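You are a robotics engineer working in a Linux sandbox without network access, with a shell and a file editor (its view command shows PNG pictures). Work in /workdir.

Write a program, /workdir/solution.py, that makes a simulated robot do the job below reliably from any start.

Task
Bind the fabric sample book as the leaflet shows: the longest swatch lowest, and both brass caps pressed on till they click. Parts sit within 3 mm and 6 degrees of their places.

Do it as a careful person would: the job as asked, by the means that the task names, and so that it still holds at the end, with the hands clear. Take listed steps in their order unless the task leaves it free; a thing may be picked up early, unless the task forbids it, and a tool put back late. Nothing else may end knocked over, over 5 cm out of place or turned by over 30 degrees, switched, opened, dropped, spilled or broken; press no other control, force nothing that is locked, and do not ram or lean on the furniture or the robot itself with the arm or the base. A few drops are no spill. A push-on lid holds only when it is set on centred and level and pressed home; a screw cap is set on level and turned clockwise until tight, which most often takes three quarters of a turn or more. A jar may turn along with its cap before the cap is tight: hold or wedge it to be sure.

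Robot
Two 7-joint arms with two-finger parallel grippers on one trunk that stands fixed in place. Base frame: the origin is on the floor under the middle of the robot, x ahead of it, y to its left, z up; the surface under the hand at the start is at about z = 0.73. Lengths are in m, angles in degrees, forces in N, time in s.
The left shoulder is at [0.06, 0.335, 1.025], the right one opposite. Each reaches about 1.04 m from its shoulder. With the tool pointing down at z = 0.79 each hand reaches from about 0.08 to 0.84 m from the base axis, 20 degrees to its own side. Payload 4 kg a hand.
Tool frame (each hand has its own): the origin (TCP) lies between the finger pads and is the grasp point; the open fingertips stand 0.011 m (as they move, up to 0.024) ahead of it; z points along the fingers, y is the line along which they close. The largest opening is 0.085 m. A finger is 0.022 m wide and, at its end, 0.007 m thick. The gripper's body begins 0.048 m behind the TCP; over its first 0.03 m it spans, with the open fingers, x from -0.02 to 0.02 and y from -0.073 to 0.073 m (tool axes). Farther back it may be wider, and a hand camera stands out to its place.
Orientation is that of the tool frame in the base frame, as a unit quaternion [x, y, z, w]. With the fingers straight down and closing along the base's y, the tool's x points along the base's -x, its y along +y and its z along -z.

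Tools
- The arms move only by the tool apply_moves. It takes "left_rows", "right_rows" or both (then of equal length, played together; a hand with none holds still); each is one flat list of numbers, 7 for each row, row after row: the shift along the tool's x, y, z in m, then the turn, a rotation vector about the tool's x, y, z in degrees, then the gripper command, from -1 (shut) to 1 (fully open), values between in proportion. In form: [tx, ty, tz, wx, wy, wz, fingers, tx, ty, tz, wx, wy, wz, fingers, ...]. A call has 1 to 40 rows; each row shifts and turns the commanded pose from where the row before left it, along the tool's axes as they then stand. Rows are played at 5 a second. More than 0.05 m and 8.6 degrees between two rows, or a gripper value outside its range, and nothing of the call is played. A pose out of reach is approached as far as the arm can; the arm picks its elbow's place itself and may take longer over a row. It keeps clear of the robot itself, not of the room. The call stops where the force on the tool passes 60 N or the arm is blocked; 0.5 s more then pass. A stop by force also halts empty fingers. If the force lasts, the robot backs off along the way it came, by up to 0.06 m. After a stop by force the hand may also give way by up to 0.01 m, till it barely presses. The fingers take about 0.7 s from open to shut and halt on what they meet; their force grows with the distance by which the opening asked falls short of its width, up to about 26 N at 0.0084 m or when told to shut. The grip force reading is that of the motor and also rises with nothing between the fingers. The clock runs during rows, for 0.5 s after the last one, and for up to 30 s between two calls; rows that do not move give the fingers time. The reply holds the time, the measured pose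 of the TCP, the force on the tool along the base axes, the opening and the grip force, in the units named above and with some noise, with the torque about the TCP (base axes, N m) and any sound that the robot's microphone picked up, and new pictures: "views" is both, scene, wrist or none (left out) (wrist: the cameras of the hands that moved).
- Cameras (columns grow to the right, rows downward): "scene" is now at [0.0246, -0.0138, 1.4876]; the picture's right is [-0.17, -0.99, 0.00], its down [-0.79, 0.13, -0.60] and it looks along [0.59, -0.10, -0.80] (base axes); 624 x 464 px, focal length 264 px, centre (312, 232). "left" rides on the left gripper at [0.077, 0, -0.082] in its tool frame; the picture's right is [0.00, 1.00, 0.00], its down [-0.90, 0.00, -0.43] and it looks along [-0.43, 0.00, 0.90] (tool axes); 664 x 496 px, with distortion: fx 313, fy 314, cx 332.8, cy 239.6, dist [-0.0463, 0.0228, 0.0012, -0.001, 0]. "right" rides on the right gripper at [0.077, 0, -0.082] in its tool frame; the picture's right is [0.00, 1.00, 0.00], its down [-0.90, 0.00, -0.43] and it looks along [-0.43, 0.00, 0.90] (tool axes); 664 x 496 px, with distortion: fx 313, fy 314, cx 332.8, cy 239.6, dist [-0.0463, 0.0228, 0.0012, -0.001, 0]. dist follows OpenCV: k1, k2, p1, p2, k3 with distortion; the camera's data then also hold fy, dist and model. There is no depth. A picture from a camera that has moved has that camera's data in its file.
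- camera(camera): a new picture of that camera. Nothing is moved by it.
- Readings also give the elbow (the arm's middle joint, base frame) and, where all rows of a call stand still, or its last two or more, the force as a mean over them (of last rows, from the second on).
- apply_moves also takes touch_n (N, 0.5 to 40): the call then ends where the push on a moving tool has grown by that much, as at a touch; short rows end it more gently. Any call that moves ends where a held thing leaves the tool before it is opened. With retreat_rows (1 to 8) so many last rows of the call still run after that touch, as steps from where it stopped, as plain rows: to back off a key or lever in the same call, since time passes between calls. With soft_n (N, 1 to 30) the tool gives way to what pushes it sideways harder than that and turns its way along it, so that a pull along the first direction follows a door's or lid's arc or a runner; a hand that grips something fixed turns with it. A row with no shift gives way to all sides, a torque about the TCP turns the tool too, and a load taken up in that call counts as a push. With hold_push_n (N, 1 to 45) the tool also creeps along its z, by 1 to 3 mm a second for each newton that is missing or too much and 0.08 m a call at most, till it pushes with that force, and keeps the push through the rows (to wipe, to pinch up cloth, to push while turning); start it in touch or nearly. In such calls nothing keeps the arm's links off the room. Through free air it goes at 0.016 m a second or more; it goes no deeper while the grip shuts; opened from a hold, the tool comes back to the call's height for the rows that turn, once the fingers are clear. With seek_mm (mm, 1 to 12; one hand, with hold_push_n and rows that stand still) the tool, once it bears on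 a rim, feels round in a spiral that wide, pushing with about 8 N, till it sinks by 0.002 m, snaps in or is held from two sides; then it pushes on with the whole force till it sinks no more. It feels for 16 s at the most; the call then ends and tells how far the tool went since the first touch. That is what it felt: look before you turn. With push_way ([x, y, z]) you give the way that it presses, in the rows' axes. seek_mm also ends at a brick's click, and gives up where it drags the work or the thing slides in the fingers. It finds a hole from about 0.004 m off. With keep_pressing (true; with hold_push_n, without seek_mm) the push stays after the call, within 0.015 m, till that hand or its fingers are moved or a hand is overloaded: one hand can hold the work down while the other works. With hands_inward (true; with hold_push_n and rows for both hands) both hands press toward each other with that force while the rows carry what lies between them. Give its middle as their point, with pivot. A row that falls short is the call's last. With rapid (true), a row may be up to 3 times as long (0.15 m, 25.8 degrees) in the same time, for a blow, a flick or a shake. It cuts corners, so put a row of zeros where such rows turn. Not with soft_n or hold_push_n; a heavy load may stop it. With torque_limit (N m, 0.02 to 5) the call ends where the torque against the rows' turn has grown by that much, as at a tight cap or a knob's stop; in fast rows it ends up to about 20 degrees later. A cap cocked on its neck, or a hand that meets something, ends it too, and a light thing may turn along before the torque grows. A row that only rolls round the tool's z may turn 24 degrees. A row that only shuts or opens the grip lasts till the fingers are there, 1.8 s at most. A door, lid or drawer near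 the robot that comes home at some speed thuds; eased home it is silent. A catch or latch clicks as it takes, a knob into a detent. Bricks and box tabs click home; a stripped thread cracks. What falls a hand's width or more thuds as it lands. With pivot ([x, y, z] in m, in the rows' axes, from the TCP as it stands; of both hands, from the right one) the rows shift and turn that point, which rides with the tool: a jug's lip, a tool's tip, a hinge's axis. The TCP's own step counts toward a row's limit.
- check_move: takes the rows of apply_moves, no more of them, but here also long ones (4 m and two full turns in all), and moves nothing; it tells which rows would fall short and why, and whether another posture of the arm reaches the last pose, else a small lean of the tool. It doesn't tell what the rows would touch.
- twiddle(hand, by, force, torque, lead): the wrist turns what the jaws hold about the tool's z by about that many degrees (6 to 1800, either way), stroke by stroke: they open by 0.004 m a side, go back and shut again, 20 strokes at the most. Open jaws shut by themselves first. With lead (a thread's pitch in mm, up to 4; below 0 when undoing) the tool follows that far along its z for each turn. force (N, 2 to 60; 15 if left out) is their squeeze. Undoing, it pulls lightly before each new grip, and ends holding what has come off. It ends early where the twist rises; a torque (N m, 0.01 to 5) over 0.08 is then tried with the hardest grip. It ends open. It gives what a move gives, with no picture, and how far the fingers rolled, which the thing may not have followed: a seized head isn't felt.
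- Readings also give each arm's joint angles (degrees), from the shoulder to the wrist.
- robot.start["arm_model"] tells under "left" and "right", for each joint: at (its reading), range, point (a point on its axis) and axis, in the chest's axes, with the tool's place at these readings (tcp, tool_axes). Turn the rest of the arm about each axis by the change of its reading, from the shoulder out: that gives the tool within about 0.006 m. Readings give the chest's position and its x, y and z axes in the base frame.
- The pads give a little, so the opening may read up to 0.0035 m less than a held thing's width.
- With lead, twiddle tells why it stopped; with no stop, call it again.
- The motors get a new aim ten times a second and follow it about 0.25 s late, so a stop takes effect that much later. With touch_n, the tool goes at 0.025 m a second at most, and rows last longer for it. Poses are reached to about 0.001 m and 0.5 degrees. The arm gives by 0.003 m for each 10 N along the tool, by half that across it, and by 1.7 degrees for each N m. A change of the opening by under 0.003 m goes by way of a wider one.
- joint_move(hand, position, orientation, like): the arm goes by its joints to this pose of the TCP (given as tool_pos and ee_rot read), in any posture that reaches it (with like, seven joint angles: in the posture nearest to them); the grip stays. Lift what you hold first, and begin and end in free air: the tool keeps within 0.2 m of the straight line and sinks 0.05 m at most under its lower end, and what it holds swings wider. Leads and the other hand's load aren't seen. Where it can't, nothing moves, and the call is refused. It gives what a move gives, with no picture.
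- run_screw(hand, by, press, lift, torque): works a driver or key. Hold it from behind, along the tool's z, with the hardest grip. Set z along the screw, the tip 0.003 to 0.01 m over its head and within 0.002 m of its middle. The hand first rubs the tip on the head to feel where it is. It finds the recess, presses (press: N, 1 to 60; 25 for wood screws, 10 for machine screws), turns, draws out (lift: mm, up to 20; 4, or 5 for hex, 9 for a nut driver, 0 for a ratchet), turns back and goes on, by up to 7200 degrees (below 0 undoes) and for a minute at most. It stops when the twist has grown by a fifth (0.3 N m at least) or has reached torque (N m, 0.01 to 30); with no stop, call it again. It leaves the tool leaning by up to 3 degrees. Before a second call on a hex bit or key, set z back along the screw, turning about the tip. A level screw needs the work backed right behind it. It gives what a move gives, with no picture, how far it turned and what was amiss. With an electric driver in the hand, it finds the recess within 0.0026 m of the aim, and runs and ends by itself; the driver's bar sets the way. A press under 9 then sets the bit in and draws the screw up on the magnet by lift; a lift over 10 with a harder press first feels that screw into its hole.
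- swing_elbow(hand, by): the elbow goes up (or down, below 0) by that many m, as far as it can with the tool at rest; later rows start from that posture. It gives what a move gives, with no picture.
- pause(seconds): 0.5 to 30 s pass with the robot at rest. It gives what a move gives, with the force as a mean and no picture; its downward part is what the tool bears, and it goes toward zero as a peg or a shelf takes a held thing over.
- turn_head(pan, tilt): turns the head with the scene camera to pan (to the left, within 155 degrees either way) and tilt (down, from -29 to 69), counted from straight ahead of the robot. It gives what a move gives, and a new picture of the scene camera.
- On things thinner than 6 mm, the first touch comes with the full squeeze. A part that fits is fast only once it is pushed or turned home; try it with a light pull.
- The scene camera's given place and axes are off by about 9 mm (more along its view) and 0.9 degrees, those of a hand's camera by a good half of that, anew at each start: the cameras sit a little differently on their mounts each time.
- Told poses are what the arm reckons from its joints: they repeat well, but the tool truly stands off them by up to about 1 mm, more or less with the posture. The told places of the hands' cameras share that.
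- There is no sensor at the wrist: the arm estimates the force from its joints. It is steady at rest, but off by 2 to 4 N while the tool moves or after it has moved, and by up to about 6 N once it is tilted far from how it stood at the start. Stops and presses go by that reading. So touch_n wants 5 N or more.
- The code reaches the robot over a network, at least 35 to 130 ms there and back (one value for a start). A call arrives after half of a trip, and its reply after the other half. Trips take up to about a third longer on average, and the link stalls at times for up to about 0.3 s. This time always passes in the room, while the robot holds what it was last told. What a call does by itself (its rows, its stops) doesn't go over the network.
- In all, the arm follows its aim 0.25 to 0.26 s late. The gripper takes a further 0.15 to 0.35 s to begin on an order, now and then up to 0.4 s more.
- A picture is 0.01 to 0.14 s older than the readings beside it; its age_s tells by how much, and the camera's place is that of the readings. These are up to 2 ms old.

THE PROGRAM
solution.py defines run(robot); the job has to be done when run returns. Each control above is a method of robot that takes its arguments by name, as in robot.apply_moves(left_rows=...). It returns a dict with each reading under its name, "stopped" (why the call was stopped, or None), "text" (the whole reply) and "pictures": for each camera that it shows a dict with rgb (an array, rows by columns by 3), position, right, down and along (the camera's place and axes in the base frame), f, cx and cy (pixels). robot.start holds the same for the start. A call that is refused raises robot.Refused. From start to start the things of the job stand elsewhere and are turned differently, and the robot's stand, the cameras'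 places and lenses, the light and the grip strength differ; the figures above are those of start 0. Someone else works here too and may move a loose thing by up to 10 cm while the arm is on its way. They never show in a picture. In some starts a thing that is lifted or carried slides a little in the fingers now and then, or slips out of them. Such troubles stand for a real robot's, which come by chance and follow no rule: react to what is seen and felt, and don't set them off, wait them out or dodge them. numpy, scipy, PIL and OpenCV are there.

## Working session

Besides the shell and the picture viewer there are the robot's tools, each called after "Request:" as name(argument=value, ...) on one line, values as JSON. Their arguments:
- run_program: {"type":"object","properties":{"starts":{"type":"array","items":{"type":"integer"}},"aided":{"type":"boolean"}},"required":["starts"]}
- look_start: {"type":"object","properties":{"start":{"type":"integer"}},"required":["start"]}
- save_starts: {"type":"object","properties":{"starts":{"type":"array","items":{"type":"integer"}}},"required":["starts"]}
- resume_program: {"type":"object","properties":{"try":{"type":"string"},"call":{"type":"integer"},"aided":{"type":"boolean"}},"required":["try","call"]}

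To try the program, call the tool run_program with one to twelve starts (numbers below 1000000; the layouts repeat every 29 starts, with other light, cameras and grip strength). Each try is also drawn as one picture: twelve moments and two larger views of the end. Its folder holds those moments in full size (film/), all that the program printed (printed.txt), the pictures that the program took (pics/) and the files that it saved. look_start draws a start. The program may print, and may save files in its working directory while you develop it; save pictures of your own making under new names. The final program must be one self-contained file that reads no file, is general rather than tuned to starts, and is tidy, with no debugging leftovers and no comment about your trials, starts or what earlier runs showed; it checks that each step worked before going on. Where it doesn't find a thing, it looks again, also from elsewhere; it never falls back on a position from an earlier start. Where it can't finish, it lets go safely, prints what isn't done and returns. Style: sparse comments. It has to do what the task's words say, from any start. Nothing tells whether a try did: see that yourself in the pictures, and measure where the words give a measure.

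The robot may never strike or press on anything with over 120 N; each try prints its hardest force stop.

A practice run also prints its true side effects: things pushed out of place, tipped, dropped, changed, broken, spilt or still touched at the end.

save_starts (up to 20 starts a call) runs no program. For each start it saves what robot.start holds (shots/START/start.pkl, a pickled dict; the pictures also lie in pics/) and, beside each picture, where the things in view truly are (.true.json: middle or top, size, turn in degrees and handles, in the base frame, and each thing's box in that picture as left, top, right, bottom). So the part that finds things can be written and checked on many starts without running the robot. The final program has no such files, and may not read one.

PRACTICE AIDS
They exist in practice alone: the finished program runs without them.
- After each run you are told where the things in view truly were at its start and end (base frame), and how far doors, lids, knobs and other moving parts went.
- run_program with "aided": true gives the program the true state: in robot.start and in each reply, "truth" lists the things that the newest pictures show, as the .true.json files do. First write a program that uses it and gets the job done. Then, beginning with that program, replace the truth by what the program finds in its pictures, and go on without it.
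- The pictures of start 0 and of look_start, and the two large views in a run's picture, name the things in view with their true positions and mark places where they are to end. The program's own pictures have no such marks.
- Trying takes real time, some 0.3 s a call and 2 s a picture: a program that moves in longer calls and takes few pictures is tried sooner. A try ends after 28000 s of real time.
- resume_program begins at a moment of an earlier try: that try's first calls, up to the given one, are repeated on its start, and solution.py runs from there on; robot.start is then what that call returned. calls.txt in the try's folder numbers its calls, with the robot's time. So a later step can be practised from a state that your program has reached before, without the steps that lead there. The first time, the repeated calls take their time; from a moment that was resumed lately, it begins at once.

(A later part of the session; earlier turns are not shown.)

```bash
cd /workdir && cat src/a_geom.py src/b_view.py src/c_fit.py
```

```text
"""Binds the fabric sample book: seven swatches, longest first, the clamp bar, two snap caps."""
import contextlib
import functools
import itertools
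import re
from collections import namedtuple

import cv2
import numpy as np
from scipy.ndimage import maximum_filter1d
from scipy.optimize import least_squares
from scipy.spatial.transform import Rotation

MM = 0.001
UP = np.array([0.0, 0.0, 1.0])
NOMINAL_TABLE = 0.73
CLEAR_HEIGHT = 70 * MM
WIDE_OPEN = 85 * MM

# The kit. A plate's frame lies midway between its holes, on its underside, with x toward the
# header's end; the board's lies between the posts on its top; a cap's lies in its mouth.
Part = namedtuple("Part", "name front back half low high tint")


def swatch(name, length, tint):
    return Part(name + " swatch", 13 * MM, (13 - length) * MM, 25 * MM, 0.0, 4.5 * MM, tint)


# A tint is the logarithm of the fabric's colour over that of the white header card.
SWATCHES = [
    swatch("blue", 160, (-1.07, -0.92, -0.58)),
    swatch("yellow", 143, (-0.25, -0.46, -1.06)),
    swatch("green", 126, (-1.20, -0.81, -0.97)),
    swatch("pink", 109, (-0.18, -0.47, -0.40)),
    swatch("grey", 92, (-0.70, -0.66, -0.58)),
    swatch("red", 75, (-0.46, -1.15, -1.13)),
    swatch("teal", 58, (-1.33, -0.70, -0.59)),
]
BAR = Part("clamp bar", 14 * MM, -14 * MM, 29 * MM, 0.0, 8 * MM, None)
BOARD = Part("back board", 18 * MM, -158 * MM, 35 * MM, -12 * MM, 0.0, None)
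CAP = Part("post cap", 7.4 * MM, -7.4 * MM, 7.4 * MM, 0.0, 13 * MM, None)
POSTS = Part("posts", 3 * MM, -3 * MM, 18 * MM, 0.0, 48 * MM, None)
REST = Part("rest", 150 * MM, -150 * MM, 64 * MM, -12 * MM, -9 * MM, None)
RIBS = Part("ribs", 150 * MM, -150 * MM, 12 * MM, -9 * MM, 0.0, None)
LEAFLET = Part("leaflet", 200 * MM, 0.0, 450 * MM, -50 * MM, 0.0, None)
LAYERS = SWATCHES + [BAR]
HEADER = 13 * MM
HOLE_PITCH = 30 * MM
HOLES = np.array([[0, 0.5, 0], [0, -0.5, 0]]) * HOLE_PITCH
HOLE_RADIUS = 3.5 * MM
BAR_ROUNDING = 0.25 * MM
REST_HEIGHT = 12 * MM
ROW_PITCH = 76 * MM
LEAFLET_SLANT = 68
POST_HEIGHT = POSTS.high
POST_SHAPE = np.array([(39.5, 3.0), (44.0, 3.0), (46.5, 2.4), (48.0, 1.5)]) * MM
CAP_SHAPE = np.array([(0.0, 7.4), (10.5, 7.4), (12.0, 6.3), (13.0, 3.0)]) * MM

# A finger's sections: distance from its tip, half width and thickness.
FINGER = np.array([(0, 11, 7), (19, 11, 11), (36, 14, 14), (45, 19, 31), (75, 19, 36)]) * MM


def frame(pos=(0, 0, 0), yaw=0.0, turn=None):
    pose = np.eye(4)
    pose[:3, :3] = (Rotation.from_euler("z", yaw, degrees=True) if turn is None else turn).as_matrix()
    pose[:3, 3] = pos
    return pose


def carry(pose, points):
    return np.asarray(points) @ pose[:3, :3].T + pose[:3, 3]


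def shifted(pose, by):
    return frame(by) @ pose


def inverse(pose):
    return np.linalg.inv(pose)


def rotation(pose):
    return Rotation.from_matrix(pose[:3, :3])


def yaw_of(pose):
    return float(np.degrees(np.arctan2(pose[1, 0], pose[0, 0])))


def tilt_of(pose):
    return float(np.degrees(np.arccos(np.clip(pose[2, 2], -1, 1))))


def wrap(angle, period=360.0):
    return (angle + period / 2) % period - period / 2


def gap(one, other):
    return float(np.linalg.norm(one[:3, 3] - other[:3, 3]))


def angle_between(one, other):
    return float(np.degrees((rotation(one).inv() * rotation(other)).magnitude()))


def is_near(one, other, distance, angle):
    return gap(one, other) < distance and angle_between(one, other) < angle


def grid(xs, ys, zs):
    return np.array(list(itertools.product(xs, ys, zs)), float)


def circle(radius, count):
    angles = np.arange(count) * 2 * np.pi / count
    return radius * np.stack([np.cos(angles), np.sin(angles), 0 * angles], 1)


def corners_of(part):
    if part is CAP:
        return np.vstack([circle(CAP.half, 12) + UP * z for z in (CAP.low, CAP.high)])
    return grid((part.back, part.front), (-part.half, part.half), (part.low, part.high))


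def middle_of(part, pose):
    return carry(pose, [(part.front + part.back) / 2, 0, (part.low + part.high) / 2])


def spread(part, step, height, inset=0.0):
    """Points all over the part's footprint, at this height in its frame."""
    xs, ys = (np.linspace(low + inset, high - inset, int((high - low) / step) + 2)
              for low, high in ((part.back, part.front), (-part.half, part.half)))
    return grid(xs, ys, [height])


def top_points(solids):
    """Points on the upper faces of these solids, each a part and its pose."""
    def top(part):
        return corners_of(CAP) if part is CAP else spread(part, (20 if part is LEAFLET else 6) * MM, part.high)

    return np.vstack([carry(pose, top(part)) for part, pose in solids])


def are_inside(points, solids):
    inside = np.zeros(len(points), bool)
    for part, pose in solids:
        x, y, z = carry(inverse(pose), points).T
        inside |= (part.back < x) & (x < part.front) & (np.abs(y) < part.half) & (part.low < z) & (z < part.high)
    return inside


def finger_reach(width):
    """How far the fingertips stand ahead of the TCP; they swing on a parallel linkage."""
    return 11 * MM + 0.965 * (np.sqrt(0.0571 ** 2 - (width / 2 - 4.9 * MM) ** 2) - 0.043)


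def fingertips(width):
    return grid((-11 * MM, 11 * MM), (-width / 2 - 7 * MM, width / 2 + 7 * MM), [finger_reach(width)])


def finger_boxes(width):
    """Corner points of convex pieces that cover both fingers, in the tool frame."""
    tip, boxes = finger_reach(width), []
    for side in (1, -1):
        rings = [grid((-x, x), (side * width / 2, side * (width / 2 + y)), [tip - z]) for z, x, y in FINGER]
        boxes += [np.vstack(pair) for pair in zip(rings, rings[1:])]
    return boxes


class View:
    """One picture of a hand camera, with the correction of its mount and the colour that it gives white."""

    def __init__(self, picture, tool, width, mount, white):
        self.picture, self.tool, self.width, self.white = picture, tool, width, white
        axes = np.array([picture["right"], picture["down"], picture["along"]]).T
        self.told = frame(picture["position"], turn=Rotation.from_matrix(axes))
        self.rgb = cv2.GaussianBlur(np.asarray(picture["rgb"], np.float32), (0, 0), 0.7)
        self.colour = np.log(self.rgb + 10)
        self.brass = self.colour[..., 1] - self.colour[..., 2]
        self.set_mount(mount)

    def set_mount(self, mount):
        self.pose = self.mounted(mount)
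        self.eye = self.pose[:3, 3]
        self.clear = np.ones(self.brass.shape, np.float32)
        self.clear[:3] = self.clear[-3:] = self.clear[:, :3] = self.clear[:, -3:] = 0
        body = grid((-0.02, 0.02), (-0.073, 0.073), (-0.075, -0.046))
        for box in finger_boxes(self.width) + [body]:
            self.paint(self.clear, carry(self.tool, box))
        if not np.any(mount):
            self.clear = cv2.erode(self.clear, np.ones((15, 15), np.uint8))

    def mounted(self, mount):
        return self.told @ frame(mount[:3], turn=Rotation.from_rotvec(mount[3:]))

    def paint(self, mask, points):
        """Blanks the convex outline of these points."""
        hull = cv2.convexHull(np.round(self.project(points, lens=False)).astype(np.int32))
        cv2.fillConvexPoly(mask, hull, 0)

    def project(self, points, pose=None, lens=True):
        pose, pic = self.pose if pose is None else pose, self.picture
        local = (points - pose[:3, 3]) @ pose[:3, :3]
        depth = np.maximum(local[..., 2], 0.01)
        x, y = local[..., 0] / depth, local[..., 1] / depth
        k1, k2, p1, p2, k3 = pic.get("dist", (0,) * 5)
        r2 = np.minimum(x * x + y * y, 2.0 if lens else 1.0)
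        gain = 1 + r2 * (k1 + r2 * (k2 + r2 * k3))
        x, y = (x * gain + 2 * p1 * x * y + p2 * (r2 + 2 * x * x), y * gain + p1 * (r2 + 2 * y * y) + 2 * p2 * x * y)
        return np.stack([pic["f"] * x + pic["cx"], pic.get("fy", pic["f"]) * y + pic["cy"]], -1)

    def pixel_size(self, point):
        return float(np.linalg.norm(point - self.eye)) / self.picture["f"]

    def facing(self, pose):
        """The cosine between the pose's upward axis and the way to the camera."""
        return pose[:3, 2] @ (self.eye - pose[:3, 3]) / np.linalg.norm(self.eye - pose[:3, 3])

    def read(self, image, pixels):
        flat = np.asarray(pixels, np.float32).reshape(-1, pixels.shape[-2], 2)
        values = cv2.remap(image, flat, None, cv2.INTER_LINEAR, borderMode=cv2.BORDER_REPLICATE)
        return values.reshape(pixels.shape[:-1] + image.shape[2:])

    def look_up(self, image, points):
        """The image's values at those of the points that are in sight."""
        pixels = self.project(points)
        return self.read(image, pixels)[self.read(self.clear, pixels) > 0.99]

    def raised(self, point, height):
        """The point at this height on the line of sight through the given one."""
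        return self.eye + (point - self.eye) * (height - self.eye[2]) / (point[2] - self.eye[2])


class Plan:
    """A view redrawn from straight above, true to scale at one height."""

    def __init__(self, view, height, cell):
        self.cell, self.height = cell, height
        span = min(1.25 * (view.eye[2] - height), 0.45)
        self.corner = view.eye[:2] - span
        steps = np.arange(int(2 * span / cell)) * cell
        xs, ys = self.corner[0] + steps[None], self.corner[1] + steps[:, None]
        pixels = view.project(np.stack(np.broadcast_arrays(xs, ys, height), -1))
        self.colour, self.brass = view.read(view.colour, pixels), view.read(view.brass, pixels)
        self.clear = (view.read(view.clear, pixels) > 0.99).astype(np.uint8)

    def ring(self, image, radius, count):
        return np.stack([np.roll(image, (int(round(y)), int(round(x))), (0, 1))
                         for x, y, _ in circle(radius / self.cell, count)])

    def peaks(self, score, floor, apart, most):
        size = int(apart / self.cell) | 1
        rows, columns = np.nonzero((score > floor) & (score >= cv2.dilate(score, np.ones((size, size), np.uint8))))
        order = np.argsort(-score[rows, columns])[:most]
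        return [np.r_[self.corner + self.cell * np.array([columns[i], rows[i]]), self.height] for i in order]


# An outline is a function of (pose, view). It gives points in the part's frame and the outward
# directions there in the picture, and whether the edge is one of brass.
def plate_outline(plate):
    corners = np.array([(plate.front, -plate.half), (plate.front, plate.half),
                        (plate.back, plate.half), (plate.back, -plate.half)])
    if plate is BAR:
        corners -= np.sign(corners) * BAR_ROUNDING

    def line(start, end, z):
        length = np.linalg.norm(end - start)
        along = (end - start) / length
        steps = np.linspace(3 * MM, length - 3 * MM, int(np.clip(length / (3 * MM), 8, 28)))[:, None]
        return np.c_[start + steps * along, np.full(len(steps), z)], np.tile([*along, 0], (len(steps), 1))

    def outline(pose, view):
        eye, pieces = carry(inverse(pose), view.eye), []
        for start, end in zip(corners, np.roll(corners, -1, 0)):
            facing = (eye[:2] - start) @ [end[1] - start[1], start[0] - end[0]] > 0
            pieces.append(line(start, end, plate.low if facing else plate.high))
        if plate.tint is not None:
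            pieces.append(line(np.array([-HEADER, plate.half]), np.array([-HEADER, -plate.half]), plate.high))
        # A hole shows by its bore in white card, and by its chamfer in dark wood.
        rim = circle(1.0, 12)
        ring = 4.3 * MM * rim + UP * plate.high if plate is BAR else HOLE_RADIUS * rim + UP * plate.high / 2
        pieces += [(hole + ring, np.cross(UP, rim)) for hole in HOLES if plate is not BOARD]
        points, along = (np.vstack(part) for part in zip(*pieces))
        step = view.project(carry(pose, points + MM * along)) - view.project(carry(pose, points))
        return points, np.c_[-step[:, 1], step[:, 0]] / np.linalg.norm(step, axis=1)[:, None], False

    return outline


def brass_outline(shape, at=(0, 0, 0)):
    surface = np.vstack([circle(radius, 48) + UP * z for z, radius in shape]) + at
    directions = circle(1.0, 32)[:, :2]

    def outline(pose, view):
        outermost = np.argmax(view.project(carry(pose, surface)) @ directions.T, 0)
        return surface[outermost], directions, True

    return outline


def post_outline(hole):
    whole = brass_outline(POST_SHAPE, hole)

    def outline(pose, view):
        points, normals, _ = whole(pose, view)
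        foot, top = view.project(carry(pose, hole + np.outer(POST_SHAPE[[0, -1], 0], UP)))
        keep = normals @ (top - foot) > -0.2 * np.linalg.norm(top - foot) - 1.3
        return points[keep], normals[keep], True

    return outline


Edges = namedtuple("Edges", "view points normals pixels strength brass")


def seek_edges(view, pose, outline, reach):
    """Looks across the outline for edges; None if it is out of sight."""
    points, normals, brass = outline(pose, view)
    world = carry(pose, points)
    pixels = view.project(world)
    seen = view.read(view.clear, pixels) > 0.99
    if not seen.any():
        return None
    points, normals, pixels = points[seen], normals[seen], pixels[seen]
    span = max(reach / view.pixel_size(world[seen].mean(0)), 2.0)
    steps = np.arange(-int(2 * span) - 3, int(2 * span) + 4) / 2
    lines = pixels[:, None] + steps[None, :, None] * normals[:, None]
    sideways = normals[:, None, ::-1] * [1, -1]
    profile = np.mean([view.read(view.rgb, lines + k * sideways) for k in (-1, 0, 1)], 0)
    change = np.linalg.norm(profile[:, :-4] - profile[:, 4:], axis=2)
    level = np.linalg.norm(profile, axis=2).mean(1) + 25
    if brass:
        # Highlights make edges inside the brass; only those where the brass ends are kept.
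        inside = np.maximum.accumulate(view.read(view.brass, lines)[:, ::-1], 1)[:, ::-1]
        inside = np.minimum(inside, inside[:, -1:] + 0.6)
        fall = inside[:, :-4] - inside[:, 4:]
        change = fall * level[:, None] if reach > 2 * MM else change * np.clip(maximum_filter1d(fall, 3) / 0.2, 0, 1)
    steps = steps[2:-2]
    inner = change[:, 1:-1]
    peaks = np.where((inner >= change[:, :-2]) & (inner >= change[:, 2:]), inner, 0)
    best = np.argmax(np.tanh(peaks / (0.25 * level[:, None])) * np.exp(-0.5 * (steps[1:-1] / span) ** 2), 1)
    rows = np.arange(len(points))
    before, at, after = (change[rows, best + k] for k in range(3))
    offset = steps[best + 1] + np.clip(0.25 * (before - after) / np.minimum(before - 2 * at + after, -1e-6), -0.5, 0.5)
    strength = np.clip((peaks[rows, best] / level - 0.04) / 0.08, 0, 1)
    return Edges(view, points, normals, pixels + offset[:, None] * normals, strength, brass)


def nudged(pose, change):
    moved = pose.copy()
    moved[:3, :3] = Rotation.from_rotvec(change[3:]).as_matrix() @ pose[:3, :3]
    moved[:3, 3] += change[:3]
    return moved


def slack(level, height, tilt, yaw):
    """How far a guessed pose may be off, in mm and degrees."""
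    return np.r_[np.array([level, level, height]) * MM, np.radians([tilt, tilt, yaw])]


Fit = namedtuple("Fit", "pose score count")


def misses_at(edges, pose):
    return ((edges.view.project(carry(pose, edges.points)) - edges.pixels) * edges.normals).sum(1)


def support_at(edges, pose):
    """For each point of an outline, how well the picture bears it out."""
    view, pixel = edges.view, edges.view.pixel_size(pose[:3, 3])
    near = np.abs(misses_at(edges, pose)) < max((0.9 if edges.brass else 0.6) * MM / pixel, 1.0)
    support = near * (edges.strength > 0.25)
    if not edges.brass:
        return support
    # Brass in its own shadow has no edge in brightness, but still one in colour.
    across = np.array([-2.0, -1.0, 2.0])[:, None, None] * max(MM / pixel, 1.3) * edges.normals
    values = view.read(view.brass, view.project(carry(pose, edges.points)) + across)
    return np.maximum(support, 0.6 * (values[:2].max(0) - values[2] > 0.2))


def fit(outlines, guess, views, sigma, reaches=(4, 2.5, 1.5, 1)):
    """Lays the outlines on the edges in the views. The score is the share of points that lie on one."""
    change = np.zeros(6)
    for reach in reaches:
        trials = [nudged(guess, change + 1e-5 * axis) for axis in np.eye(7, 6)]
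        found = [seek_edges(view, trials[6], outline, reach * MM) for view in views for outline in outlines]
        found = [edges for edges in found if edges]
        if sum(len(edges.points) for edges in found) < 8:
            return Fit(guess, 0.0, 0)
        strength = np.concatenate([edges.strength for edges in found])
        misses = np.hstack([[misses_at(edges, trial) for trial in trials] for edges in found])
        miss, slope = misses[6], (misses[:6] - misses[6]).T / 1e-5
        pixel, step = views[0].pixel_size(trials[6][:3, 3]), np.zeros(6)
        for share in (1.0, 0.6, 0.4, 0.3, 0.3):
            scale = max(share * reach * MM / pixel, 0.6)
            weight = strength / (1 + ((miss + slope @ step) / scale) ** 2) ** 2
            step = -np.linalg.solve(slope.T @ (weight[:, None] * slope) + np.diag(sigma ** -2.0),
                                    slope.T @ (weight * miss) + change / sigma ** 2)
        change = change + step
    pose = nudged(guess, change)
    return Fit(pose, float(np.concatenate([support_at(edges, pose) for edges in found]).mean()), len(strength))
```

```bash
cd /workdir && cat src/d_find.py src/e_know.py
```

```text
def hole_pixel(view, point):
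    """The middle of the dark hole near this point of a header, or None."""
    pixel, radius = view.project(point), HOLE_RADIUS / view.pixel_size(point)
    steps = np.arange(-2.0, 2.01, 0.1) * radius
    offsets = np.stack(np.meshgrid(steps, steps), -1)
    distance = np.linalg.norm(offsets, axis=2) / radius
    for _ in range(3):
        if view.read(view.clear, pixel + offsets).min() < 0.99:
            return None
        light = view.read(view.rgb, pixel + offsets).mean(2)
        white, dark = np.median(light[distance > 1.6]), np.percentile(light[distance < 1.0], 60)
        if dark > 0.8 * white:
            return None
        weight = np.clip((0.88 * white - light) / (0.88 * white - dark), 0, 1) * (distance < 1.7)
        pixel = pixel + (weight[..., None] * offsets).sum((0, 1)) / weight.sum()
    return pixel


def card_colours(view, pose):
    card = np.vstack([grid((-9, 9), (-20, -12, -4, 4, 12, 20), [4.5]), grid([0], (-6, 0, 6), [4.5])])
    return view.look_up(view.colour, carry(pose, card * MM))


def cloth_colours(view, pose):
    """The colours of lengthwise strips of the fabric next to the header."""
    points = carry(pose, grid(np.arange(-40, -17, 2.2), np.arange(-18, 19, 3), [4.5]) * MM).reshape(-1, 13, 3)
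    pixels = view.project(points)
    colours, seen = view.read(view.colour, pixels), view.read(view.clear, pixels) > 0.99
    return np.array([np.median(colours[seen[:, k], k], 0) for k in range(13) if seen[:, k].sum() > 3])


def is_even(view, pose):
    """Whether a plain card and a plain cloth lie where the pose says; shadows may fall on them."""
    card, cloth = card_colours(view, pose), cloth_colours(view, pose)
    if len(card) < 8 or len(cloth) < 5 or np.ptp(np.percentile(card.mean(1), (10, 90))) > 0.55:
        return False
    return all(np.percentile(np.ptp(colours - np.median(colours, 0), axis=1), 85) < 0.17 for colours in (card, cloth))


def tint_names(view, pose):
    """The swatches whose tint comes into question at this pose, the likeliest first."""
    card, cloth = card_colours(view, pose), cloth_colours(view, pose)
    if len(card) < 4 or len(cloth) < 3:
        return []
    misses = np.median(cloth, 0) - np.median(card, 0) - np.array([plate.tint for plate in SWATCHES])
    shade = misses.mean(1)
    misses = np.hypot(np.linalg.norm(misses - shade[:, None], axis=1), 0.4 * shade)
    return [SWATCHES[index] for index in np.argsort(misses) if misses[index] < min(0.6, 1.6 * misses.min())]


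def ends_there(view, pose, plate):
    """Whether the fabric ends at the plate's length; None if that place is out of sight."""
    line = grid([plate.back], np.linspace(-0.02, 0.02, 11), [plate.high / 2])
    inside, outside = (view.project(carry(pose, line + [step, 0, 0])) for step in (4.5 * MM, -4.5 * MM))
    seen = np.minimum(view.read(view.clear, inside), view.read(view.clear, outside)) > 0.99
    if seen.sum() < 6:
        return None
    inside, outside = view.read(view.colour, inside)[seen], view.read(view.colour, outside)[seen]
    return np.median(np.abs(inside - outside).max(1)) > 0.13


def hole_pairs(view, table):
    """Points on the lines of sight to two dark holes that may belong to one plate."""
    plan = Plan(view, table + REST_HEIGHT + 2 * MM, MM)
    light = cv2.GaussianBlur(plan.colour.mean(2), (0, 0), 1.0)
    ring = plan.ring(light, 7 * MM, 12)
    score = (1.5 * ring.min(0) - 0.5 * ring.max(0) - light) * cv2.erode(plan.clear, np.ones((11, 11), np.uint8))
    holes = []
    for point in plan.peaks(score, 0.08, 9 * MM, 60):
        pixel = hole_pixel(view, point)
        if pixel is not None:
            slope = (view.project(point + MM * np.eye(3)[:2]) - view.project(point)).T
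            holes.append(point + MM * np.r_[np.linalg.solve(slope, pixel - view.project(point)), 0])
    return [(one, other) for one, other in itertools.combinations(holes, 2)
            if 0.5 < np.linalg.norm(one - other) / HOLE_PITCH < 1.5]


def holed_poses(view, table, plate, pair, roll=0, pitch=0):
    """The plate's poses with this roll and pitch whose holes lie on the two lines of sight."""
    heights = table + np.arange(-0.02, 0.075, 0.5 * MM)[:, None]
    rise = HOLE_PITCH / 2 * np.sin(np.radians(roll))
    one, other = view.raised(pair[0], heights + rise), view.raised(pair[1], heights - rise)
    misses = np.abs(np.linalg.norm(one - other, axis=1) - HOLE_PITCH)
    best = np.argmin(np.maximum(misses, 0.025 * HOLE_PITCH) + 1e-4 * np.abs(heights[:, 0] - pair[0][2]))
    if misses[best] > 0.03 * HOLE_PITCH:
        return []
    yaw = np.degrees(np.arctan2(*(one - other)[best, 1::-1])) - 90
    pose = frame((one + other)[best] / 2, turn=Rotation.from_euler("ZXY", [yaw, roll, pitch], degrees=True))
    return [pose @ frame(UP * (2.5 * MM - plate.high), turn) for turn in ([0] if plate is BAR else [0, 180])]


def dark_rectangles(view, plate, height, most=6):
    """Poses at which the plate's outline lies on edges that are darker inside, best first."""
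    cell = 1.5 * MM
    plan = Plan(view, height, cell)
    light = cv2.GaussianBlur(plan.colour[..., 1], (0, 0), 0.7)
    clear = cv2.erode(plan.clear, np.ones((5, 5), np.uint8)).astype(np.float32)
    slopes = [cv2.Sobel(light, cv2.CV_32F, *order, scale=0.25) for order in ((1, 0), (0, 1))]
    length, width = (plate.front - plate.back) / cell, 2 * plate.half / cell
    size = light.shape[::-1]
    best, best_yaw = np.zeros_like(light), np.zeros_like(light)
    for yaw in np.arange(0, 180, 2.0 if plate is BOARD else 5.0):
        turn = cv2.getRotationMatrix2D((size[0] / 2, size[1] / 2), yaw, 1.0)
        cos, sin = np.cos(np.radians(yaw)), np.sin(np.radians(yaw))
        seen = cv2.warpAffine(clear, turn, size)
        sides = []
        for slope, axis, half, box in ((cos * slopes[0] + sin * slopes[1], 1, length / 2, (1, int(width - 3) | 1)),
                                       (cos * slopes[1] - sin * slopes[0], 0, width / 2, (int(length - 3) | 1, 1))):
            slope = cv2.warpAffine(slope.astype(np.float32), turn, size)
            for sign in (1, -1):
                edge = np.clip(sign * slope / 0.15, -0.5, 1) * seen + 0.25 * (1 - seen)
                edge = cv2.dilate(cv2.blur(edge, box), np.ones((3, 3), np.uint8))
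                sides.append(np.roll(edge, -sign * int(round(half)), axis))
        score = cv2.warpAffine(0.6 * np.mean(sides, 0) + 0.4 * np.min(sides, 0), turn, size, flags=cv2.WARP_INVERSE_MAP)
        best_yaw[score > best] = yaw
        best = np.maximum(best, score)
    poses = []
    for point in plan.peaks(cv2.GaussianBlur(best, (0, 0), 0.8), 0.3, 15 * MM, most):
        column, row = np.round((point[:2] - plan.corner) / cell).astype(int)
        poses.append(frame(point - UP * plate.high, best_yaw[row, column]))
    return poses


def walnut_share(view, pose, plate):
    """The share of the plate that has the red-brown of the board and the bar; the board's middle may be covered."""
    rim = plate.half - 4 * MM
    shares = []
    for ys in [(-rim, rim)] + [(-5 * MM, 5 * MM)] * (plate is BAR):
        points = grid(np.linspace(plate.back + 4 * MM, plate.front - 4 * MM, 9), ys, [plate.high])
        red, yellow = -np.diff(view.look_up(view.colour, carry(pose, points)) - view.white, axis=1).T
        if len(red) > 3:
            shares.append(np.mean((red - yellow > 0.03) & (red - yellow < 0.35) & (red > 0.1) & (red < 0.6)))
    return min(shares, default=0.0)


def cap_colours(view, pose):
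    inside = np.vstack([circle(radius * MM, 12) + UP * z * MM for radius in (0, 2, 4, 5.5) for z in (3, 6, 9, 11)])
    return view.look_up(view.colour, carry(pose, inside)) - view.white


def is_brass(view, pose):
    """Tells a real cap from the paler ones drawn on the leaflet."""
    colours = cap_colours(view, pose)
    return len(colours) > 20 and np.percentile(colours[:, 1] - colours[:, 2], 90) > 0.78


def is_glossy(view, pose):
    """Tells a cap from a patch of yellow cloth."""
    light = cap_colours(view, pose).mean(1)
    return len(light) > 20 and np.ptp(np.percentile(light, (5, 95))) > 0.42


def shows_bore(view, pose):
    """From -1 to 1: whether the dark bore is there, if a cap at this pose turns its mouth to the camera."""
    bore, rim = (view.look_up(view.colour, carry(pose, circle(radius * MM, 12))) for radius in (1.6, 5.5))
    if view.facing(pose) > -0.3 or min(len(bore), len(rim)) < 9:
        return 0.0
    return float(np.clip((np.percentile(rim[:, 0], 25) - np.percentile(bore[:, 0], 25)) / 0.12 - 1, -1, 1))


def cap_guesses(view, table):
    """Places of brass blobs of a cap's size that stand free."""
    plan = Plan(view, table + 8 * MM, 1.5 * MM)
    filled = cv2.morphologyEx(plan.brass, cv2.MORPH_CLOSE, np.ones((5, 5), np.uint8))
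    core = cv2.GaussianBlur(np.minimum(filled, np.median(plan.brass) + 0.7), (0, 0), 3.0)
    around = np.sort(plan.ring(cv2.GaussianBlur(plan.brass, (0, 0), 1.0), 15 * MM, 16), 0)[-4]
    score = (core - around) * cv2.erode(plan.clear, np.ones((9, 9), np.uint8))
    points = [point - UP * 8 * MM for point in plan.peaks(score, 0.2, 18 * MM, 8)]
    return [point for point in points if is_brass(view, frame(point))]


def outline_of(part):
    return brass_outline(CAP_SHAPE) if part is CAP else plate_outline(part)


def looks_like(view, pose, part):
    """Whether the colours at this pose may be the part's."""
    if part in SWATCHES:
        return part in tint_names(view, pose)
    return part is CAP or walnut_share(view, pose, part) > 0.55


def is_right_length(view, pose, part):
    """A swatch whose end is hidden has to be plain from its tint."""
    if part not in SWATCHES:
        return True
    ends = ends_there(view, pose, part)
    return tint_names(view, pose) == [part] if ends is None else ends


def refit(view, part, guesses, sigma, known=False):
    """The best fit of the part near one of the guesses, or None. The earlier guesses are the likelier."""
    best, needed = None, 0.55
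    for guess, reaches in [(guesses[0], (1.5, 1, 1))] + [(guess, (4, 2.5, 1.5, 1)) for guess in guesses]:
        found = fit([outline_of(part)], guess, [view], sigma, reaches)
        if found.score > needed and found.count > 15 \
                and (known or looks_like(view, found.pose, part) and is_right_length(view, found.pose, part)):
            best, needed = found, found.score + 0.04
            if best.score > 0.9:
                break
    return best


def see_swatches(view, table):
    """All swatches in the view that lie about level, as (part, fit)."""
    found = []
    for pair in hole_pairs(view, table):
        poses = [pose for pose in holed_poses(view, table, SWATCHES[0], pair) if is_even(view, pose)]
        fits = [(plate, refit(view, plate, [pose], slack(3, 5, 3, 3)))
                for pose in poses for plate in tint_names(view, pose)]
        fits = [(plate, result) for plate, result in fits if result and result.score > 0.7]
        found += sorted(fits, key=lambda item: item[1].score ** 2 * item[1].count)[-1:]
    return found


def likeliest(view, part, guesses, table, sigma):
    """The best fit from the most promising of many guesses."""
    guesses = [pose for pose in guesses if carry(pose, corners_of(part))[:, 2].min() > table - 8 * MM
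               and looks_like(view, pose, part)]
    rough = [fit([outline_of(part)], pose, [view], sigma, (4, 2)) for pose in guesses]
    rough.sort(key=lambda result: -result.score)
    return refit(view, part, [result.pose for result in rough[:5]], sigma) if rough else None


def see_fallen(view, table, plate):
    """The plate, at whatever slant it lies, or None."""
    slants = list(itertools.product(range(-72, 73, 12), range(-60, 61, 15) if plate is BAR else range(-36, 37, 12)))
    guesses = [pose for pair in hole_pairs(view, table) for slant in slants
               for pose in holed_poses(view, table, plate, pair, *slant)]
    guesses = [pose for pose in guesses if view.facing(pose) > 0.4 and (plate is BAR or is_even(view, pose))]
    found = likeliest(view, plate, guesses, table, slack(3, 4, 6, 4))
    return found if found and found.score > 0.7 and view.facing(found.pose) > 0.3 else None


def see_bar(view, table, any_way):
    """The bar, or None. Its shadow may draw a first guess aside, and a slant shows only faintly."""
    guesses = [pose @ frame(shift) for pose in dark_rectangles(view, BAR, table + REST_HEIGHT + BAR.high / 2)
               if walnut_share(view, pose, BAR) > 0.3 for shift in grid(*[(0, -0.006, 0.006)] * 2, [BAR.high / 2])]
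    guesses += [pose for pair in hole_pairs(view, table) for pose in holed_poses(view, table, BAR, pair)]
    found = likeliest(view, BAR, guesses, table, slack(3, 6, 0.5, 4))
    found = found if found and found.score > 0.6 and found.count > 28 else None
    slanted = see_fallen(view, table, BAR) if any_way and not (found and found.score > 0.8) else None
    if found and slanted:
        return slanted if tilt_of(slanted.pose) > 15 and slanted.score > found.score + 0.06 else found
    return found or slanted


def fit_posts(view, board, capped=()):
    """The board's pose from its two posts, or None."""
    seat = UP * sum(part.high for part in LAYERS)
    outlines = [brass_outline(CAP_SHAPE, hole + seat) if index in capped else post_outline(hole)
                for index, hole in enumerate(HOLES)]
    for shift in sorted(grid(*[(0, -0.005, 0.005)] * 2, [0]), key=np.linalg.norm):
        result = fit(outlines, shifted(board, shift), [view], slack(3, 0.3, 0.1, 3))
        if result.score > 0.7 and result.count > 24:
            return result
    return None


def see_boards(view, table, capped=()):
    found = []
    for pose in dark_rectangles(view, BOARD, table - BOARD.low, 3):
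        for turn in (0, 180):
            guess = pose @ frame(yaw=turn) @ frame((-(BOARD.front + BOARD.back) / 2, 0, 0))
            result = fit([plate_outline(BOARD)], guess, [view], slack(3, 1, 0.3, 2))
            if result.score > 0.45 and result.count > 45 and looks_like(view, result.pose, BOARD):
                posts = fit_posts(view, result.pose, capped)
                if posts:
                    found.append(Fit(frame(posts.pose[:3, 3], yaw_of(result.pose)), result.score, result.count))
    return found


def cap_poses(middle):
    """The ways in which a cap may lie: upright, upside down, or on its side."""
    turns = [(0, 0), (0, 180)] + [(yaw, -90) for yaw in range(0, 360, 30)]
    return [frame(middle, turn=turn) @ frame(-UP * CAP.high / 2)
            for turn in Rotation.from_euler("ZY", turns, degrees=True)]


def see_caps(view, table, any_way):
    caps = []
    for point in cap_guesses(view, table):
        found = refit(view, CAP, [frame(point)], slack(3, 0.5, 1, 1))
        if any_way and not (found and found.score > 0.9):
            found = likeliest(view, CAP, cap_poses(middle_of(CAP, frame(point))), table, slack(3, 8, 3, 10))
        if found and found.score > 0.77 and found.count > 20 and is_brass(view, found.pose):
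            caps.append(found)
    return caps


def crossing(lines):
    """The point where most of these lines of sight, each an eye and a point, meet; or None."""
    eyes = np.array([eye for eye, _ in lines])
    ways = np.array([(point - eye) / np.linalg.norm(point - eye) for eye, point in lines])
    across = np.eye(3) - ways[:, :, None] * ways[:, None]
    point = np.linalg.lstsq(across.sum(0), np.einsum("nij,nj->i", across, eyes), rcond=None)[0]
    misses = np.linalg.norm(np.einsum("nij,nj->ni", across, point - eyes), axis=1)
    if misses.max() < 3.5 * MM:
        return point
    return crossing([line for line, miss in zip(lines, misses) if miss < misses.max()]) if len(lines) > 2 else None


def see_strayed_cap(views, near, table):
    """The pose of the cap near this point, from views of several sides; or None."""
    def merit(pose):
        fits = [fit([outline_of(CAP)], pose, [view], slack(2, 0.5, 1, 2), (2.5, 1.2, 1)) for view in views]
        return np.mean([found.score + 0.3 * shows_bore(view, found.pose) for view, found in zip(views, fits)])

    lines = []
    for view in views:
        points = [view.raised(point + UP * 8 * MM, near[2]) for point in cap_guesses(view, table)]
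        points.sort(key=lambda point: np.linalg.norm(point - near))
        lines += [(view.eye, point) for point in points[:1] if np.linalg.norm(point - near) < 0.03]
    middle = crossing(lines) if len(lines) > 1 else None
    if middle is None or not -2 * MM < middle[2] - table < CLEAR_HEIGHT:
        return None
    poses = [fit([outline_of(CAP)], pose, views, slack(3, 4, 8, 10), (3, 2, 1.5, 1.5)).pose
             for sunk in (0, 5 * MM) for pose in cap_poses(middle - UP * sunk)]
    best = max(poses, key=merit)
    if merit(best) < 0.75 or not any(is_glossy(view, best) for view in views):
        return None
    return best if tilt_of(best) > 10 else frame(middle_of(CAP, best) - UP * CAP.high / 2)


def see_leaflet(view, table, near):
    """How far ahead the white leaflet's foot stands, looking on from this point of the wooden table; or None."""
    for x in near[0] + np.arange(0.012, 0.08, MM):
        line = grid([x], near[1] + np.linspace(-0.12, 0.12, 25), [table])
        yellow = view.look_up(view.brass, line) - view.white[1] + view.white[2]
        if len(yellow) < 12:
            return None
        if np.median(yellow) < 0.13:
            return x
    return None


def leaflet_at(foot, table):
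    return LEAFLET, frame([foot, 0, table], turn=Rotation.from_euler("y", -LEAFLET_SLANT, degrees=True))


def rests_under(homes):
    """The rests and their ribs as solids, from the poses of the layers that lie on them."""
    solids, left = [], dict(homes)
    while left:
        pose = next(iter(left.values()))
        places = {part: inverse(pose) @ place for part, place in left.items()}
        mates = {part: place for part, place in places.items() if abs(place[1, 3]) < 1.5 * ROW_PITCH}
        ends = np.vstack([carry(place, grid((part.back, part.front), [0], [0])) for part, place in mates.items()])
        rest = pose @ frame((ends.min(0) + ends.max(0)) * [0.5, 0.5, 0])
        solids += [(REST, rest)] + [(RIBS, rest @ frame([0, side * ROW_PITCH / 2, 0])) for side in (1, -1)]
        left = {part: place for part, place in left.items() if part not in mates}
    return solids


def steadied(view, part, found, likely, tilt):
    """The fit at the likely pose's height, unless the free one is clearly better: depth shows only faintly."""
    steady = fit([outline_of(part)], likely, [view], slack(3, 0.02, tilt, 2), (2.5, 1.5, 1))
    return steady if steady.score > found.score - 0.08 else found


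def levelled(view, part, found, levels):
    """The fit's pose without its small errors, if the part lies flat on one of these levels."""
    height = min(levels, key=lambda level: abs(level - found.pose[2, 3]))
    flat, above = frame(view.raised(found.pose[:3, 3], height), yaw_of(found.pose)), found.pose[2, 3] - height
    if tilt_of(found.pose) > 4 or abs(above) > 7 * MM:
        return found.pose
    if above < 3 * MM or (part is BAR and steadied(view, part, found, flat, 0.02) is not found):
        return flat
    return found.pose
```

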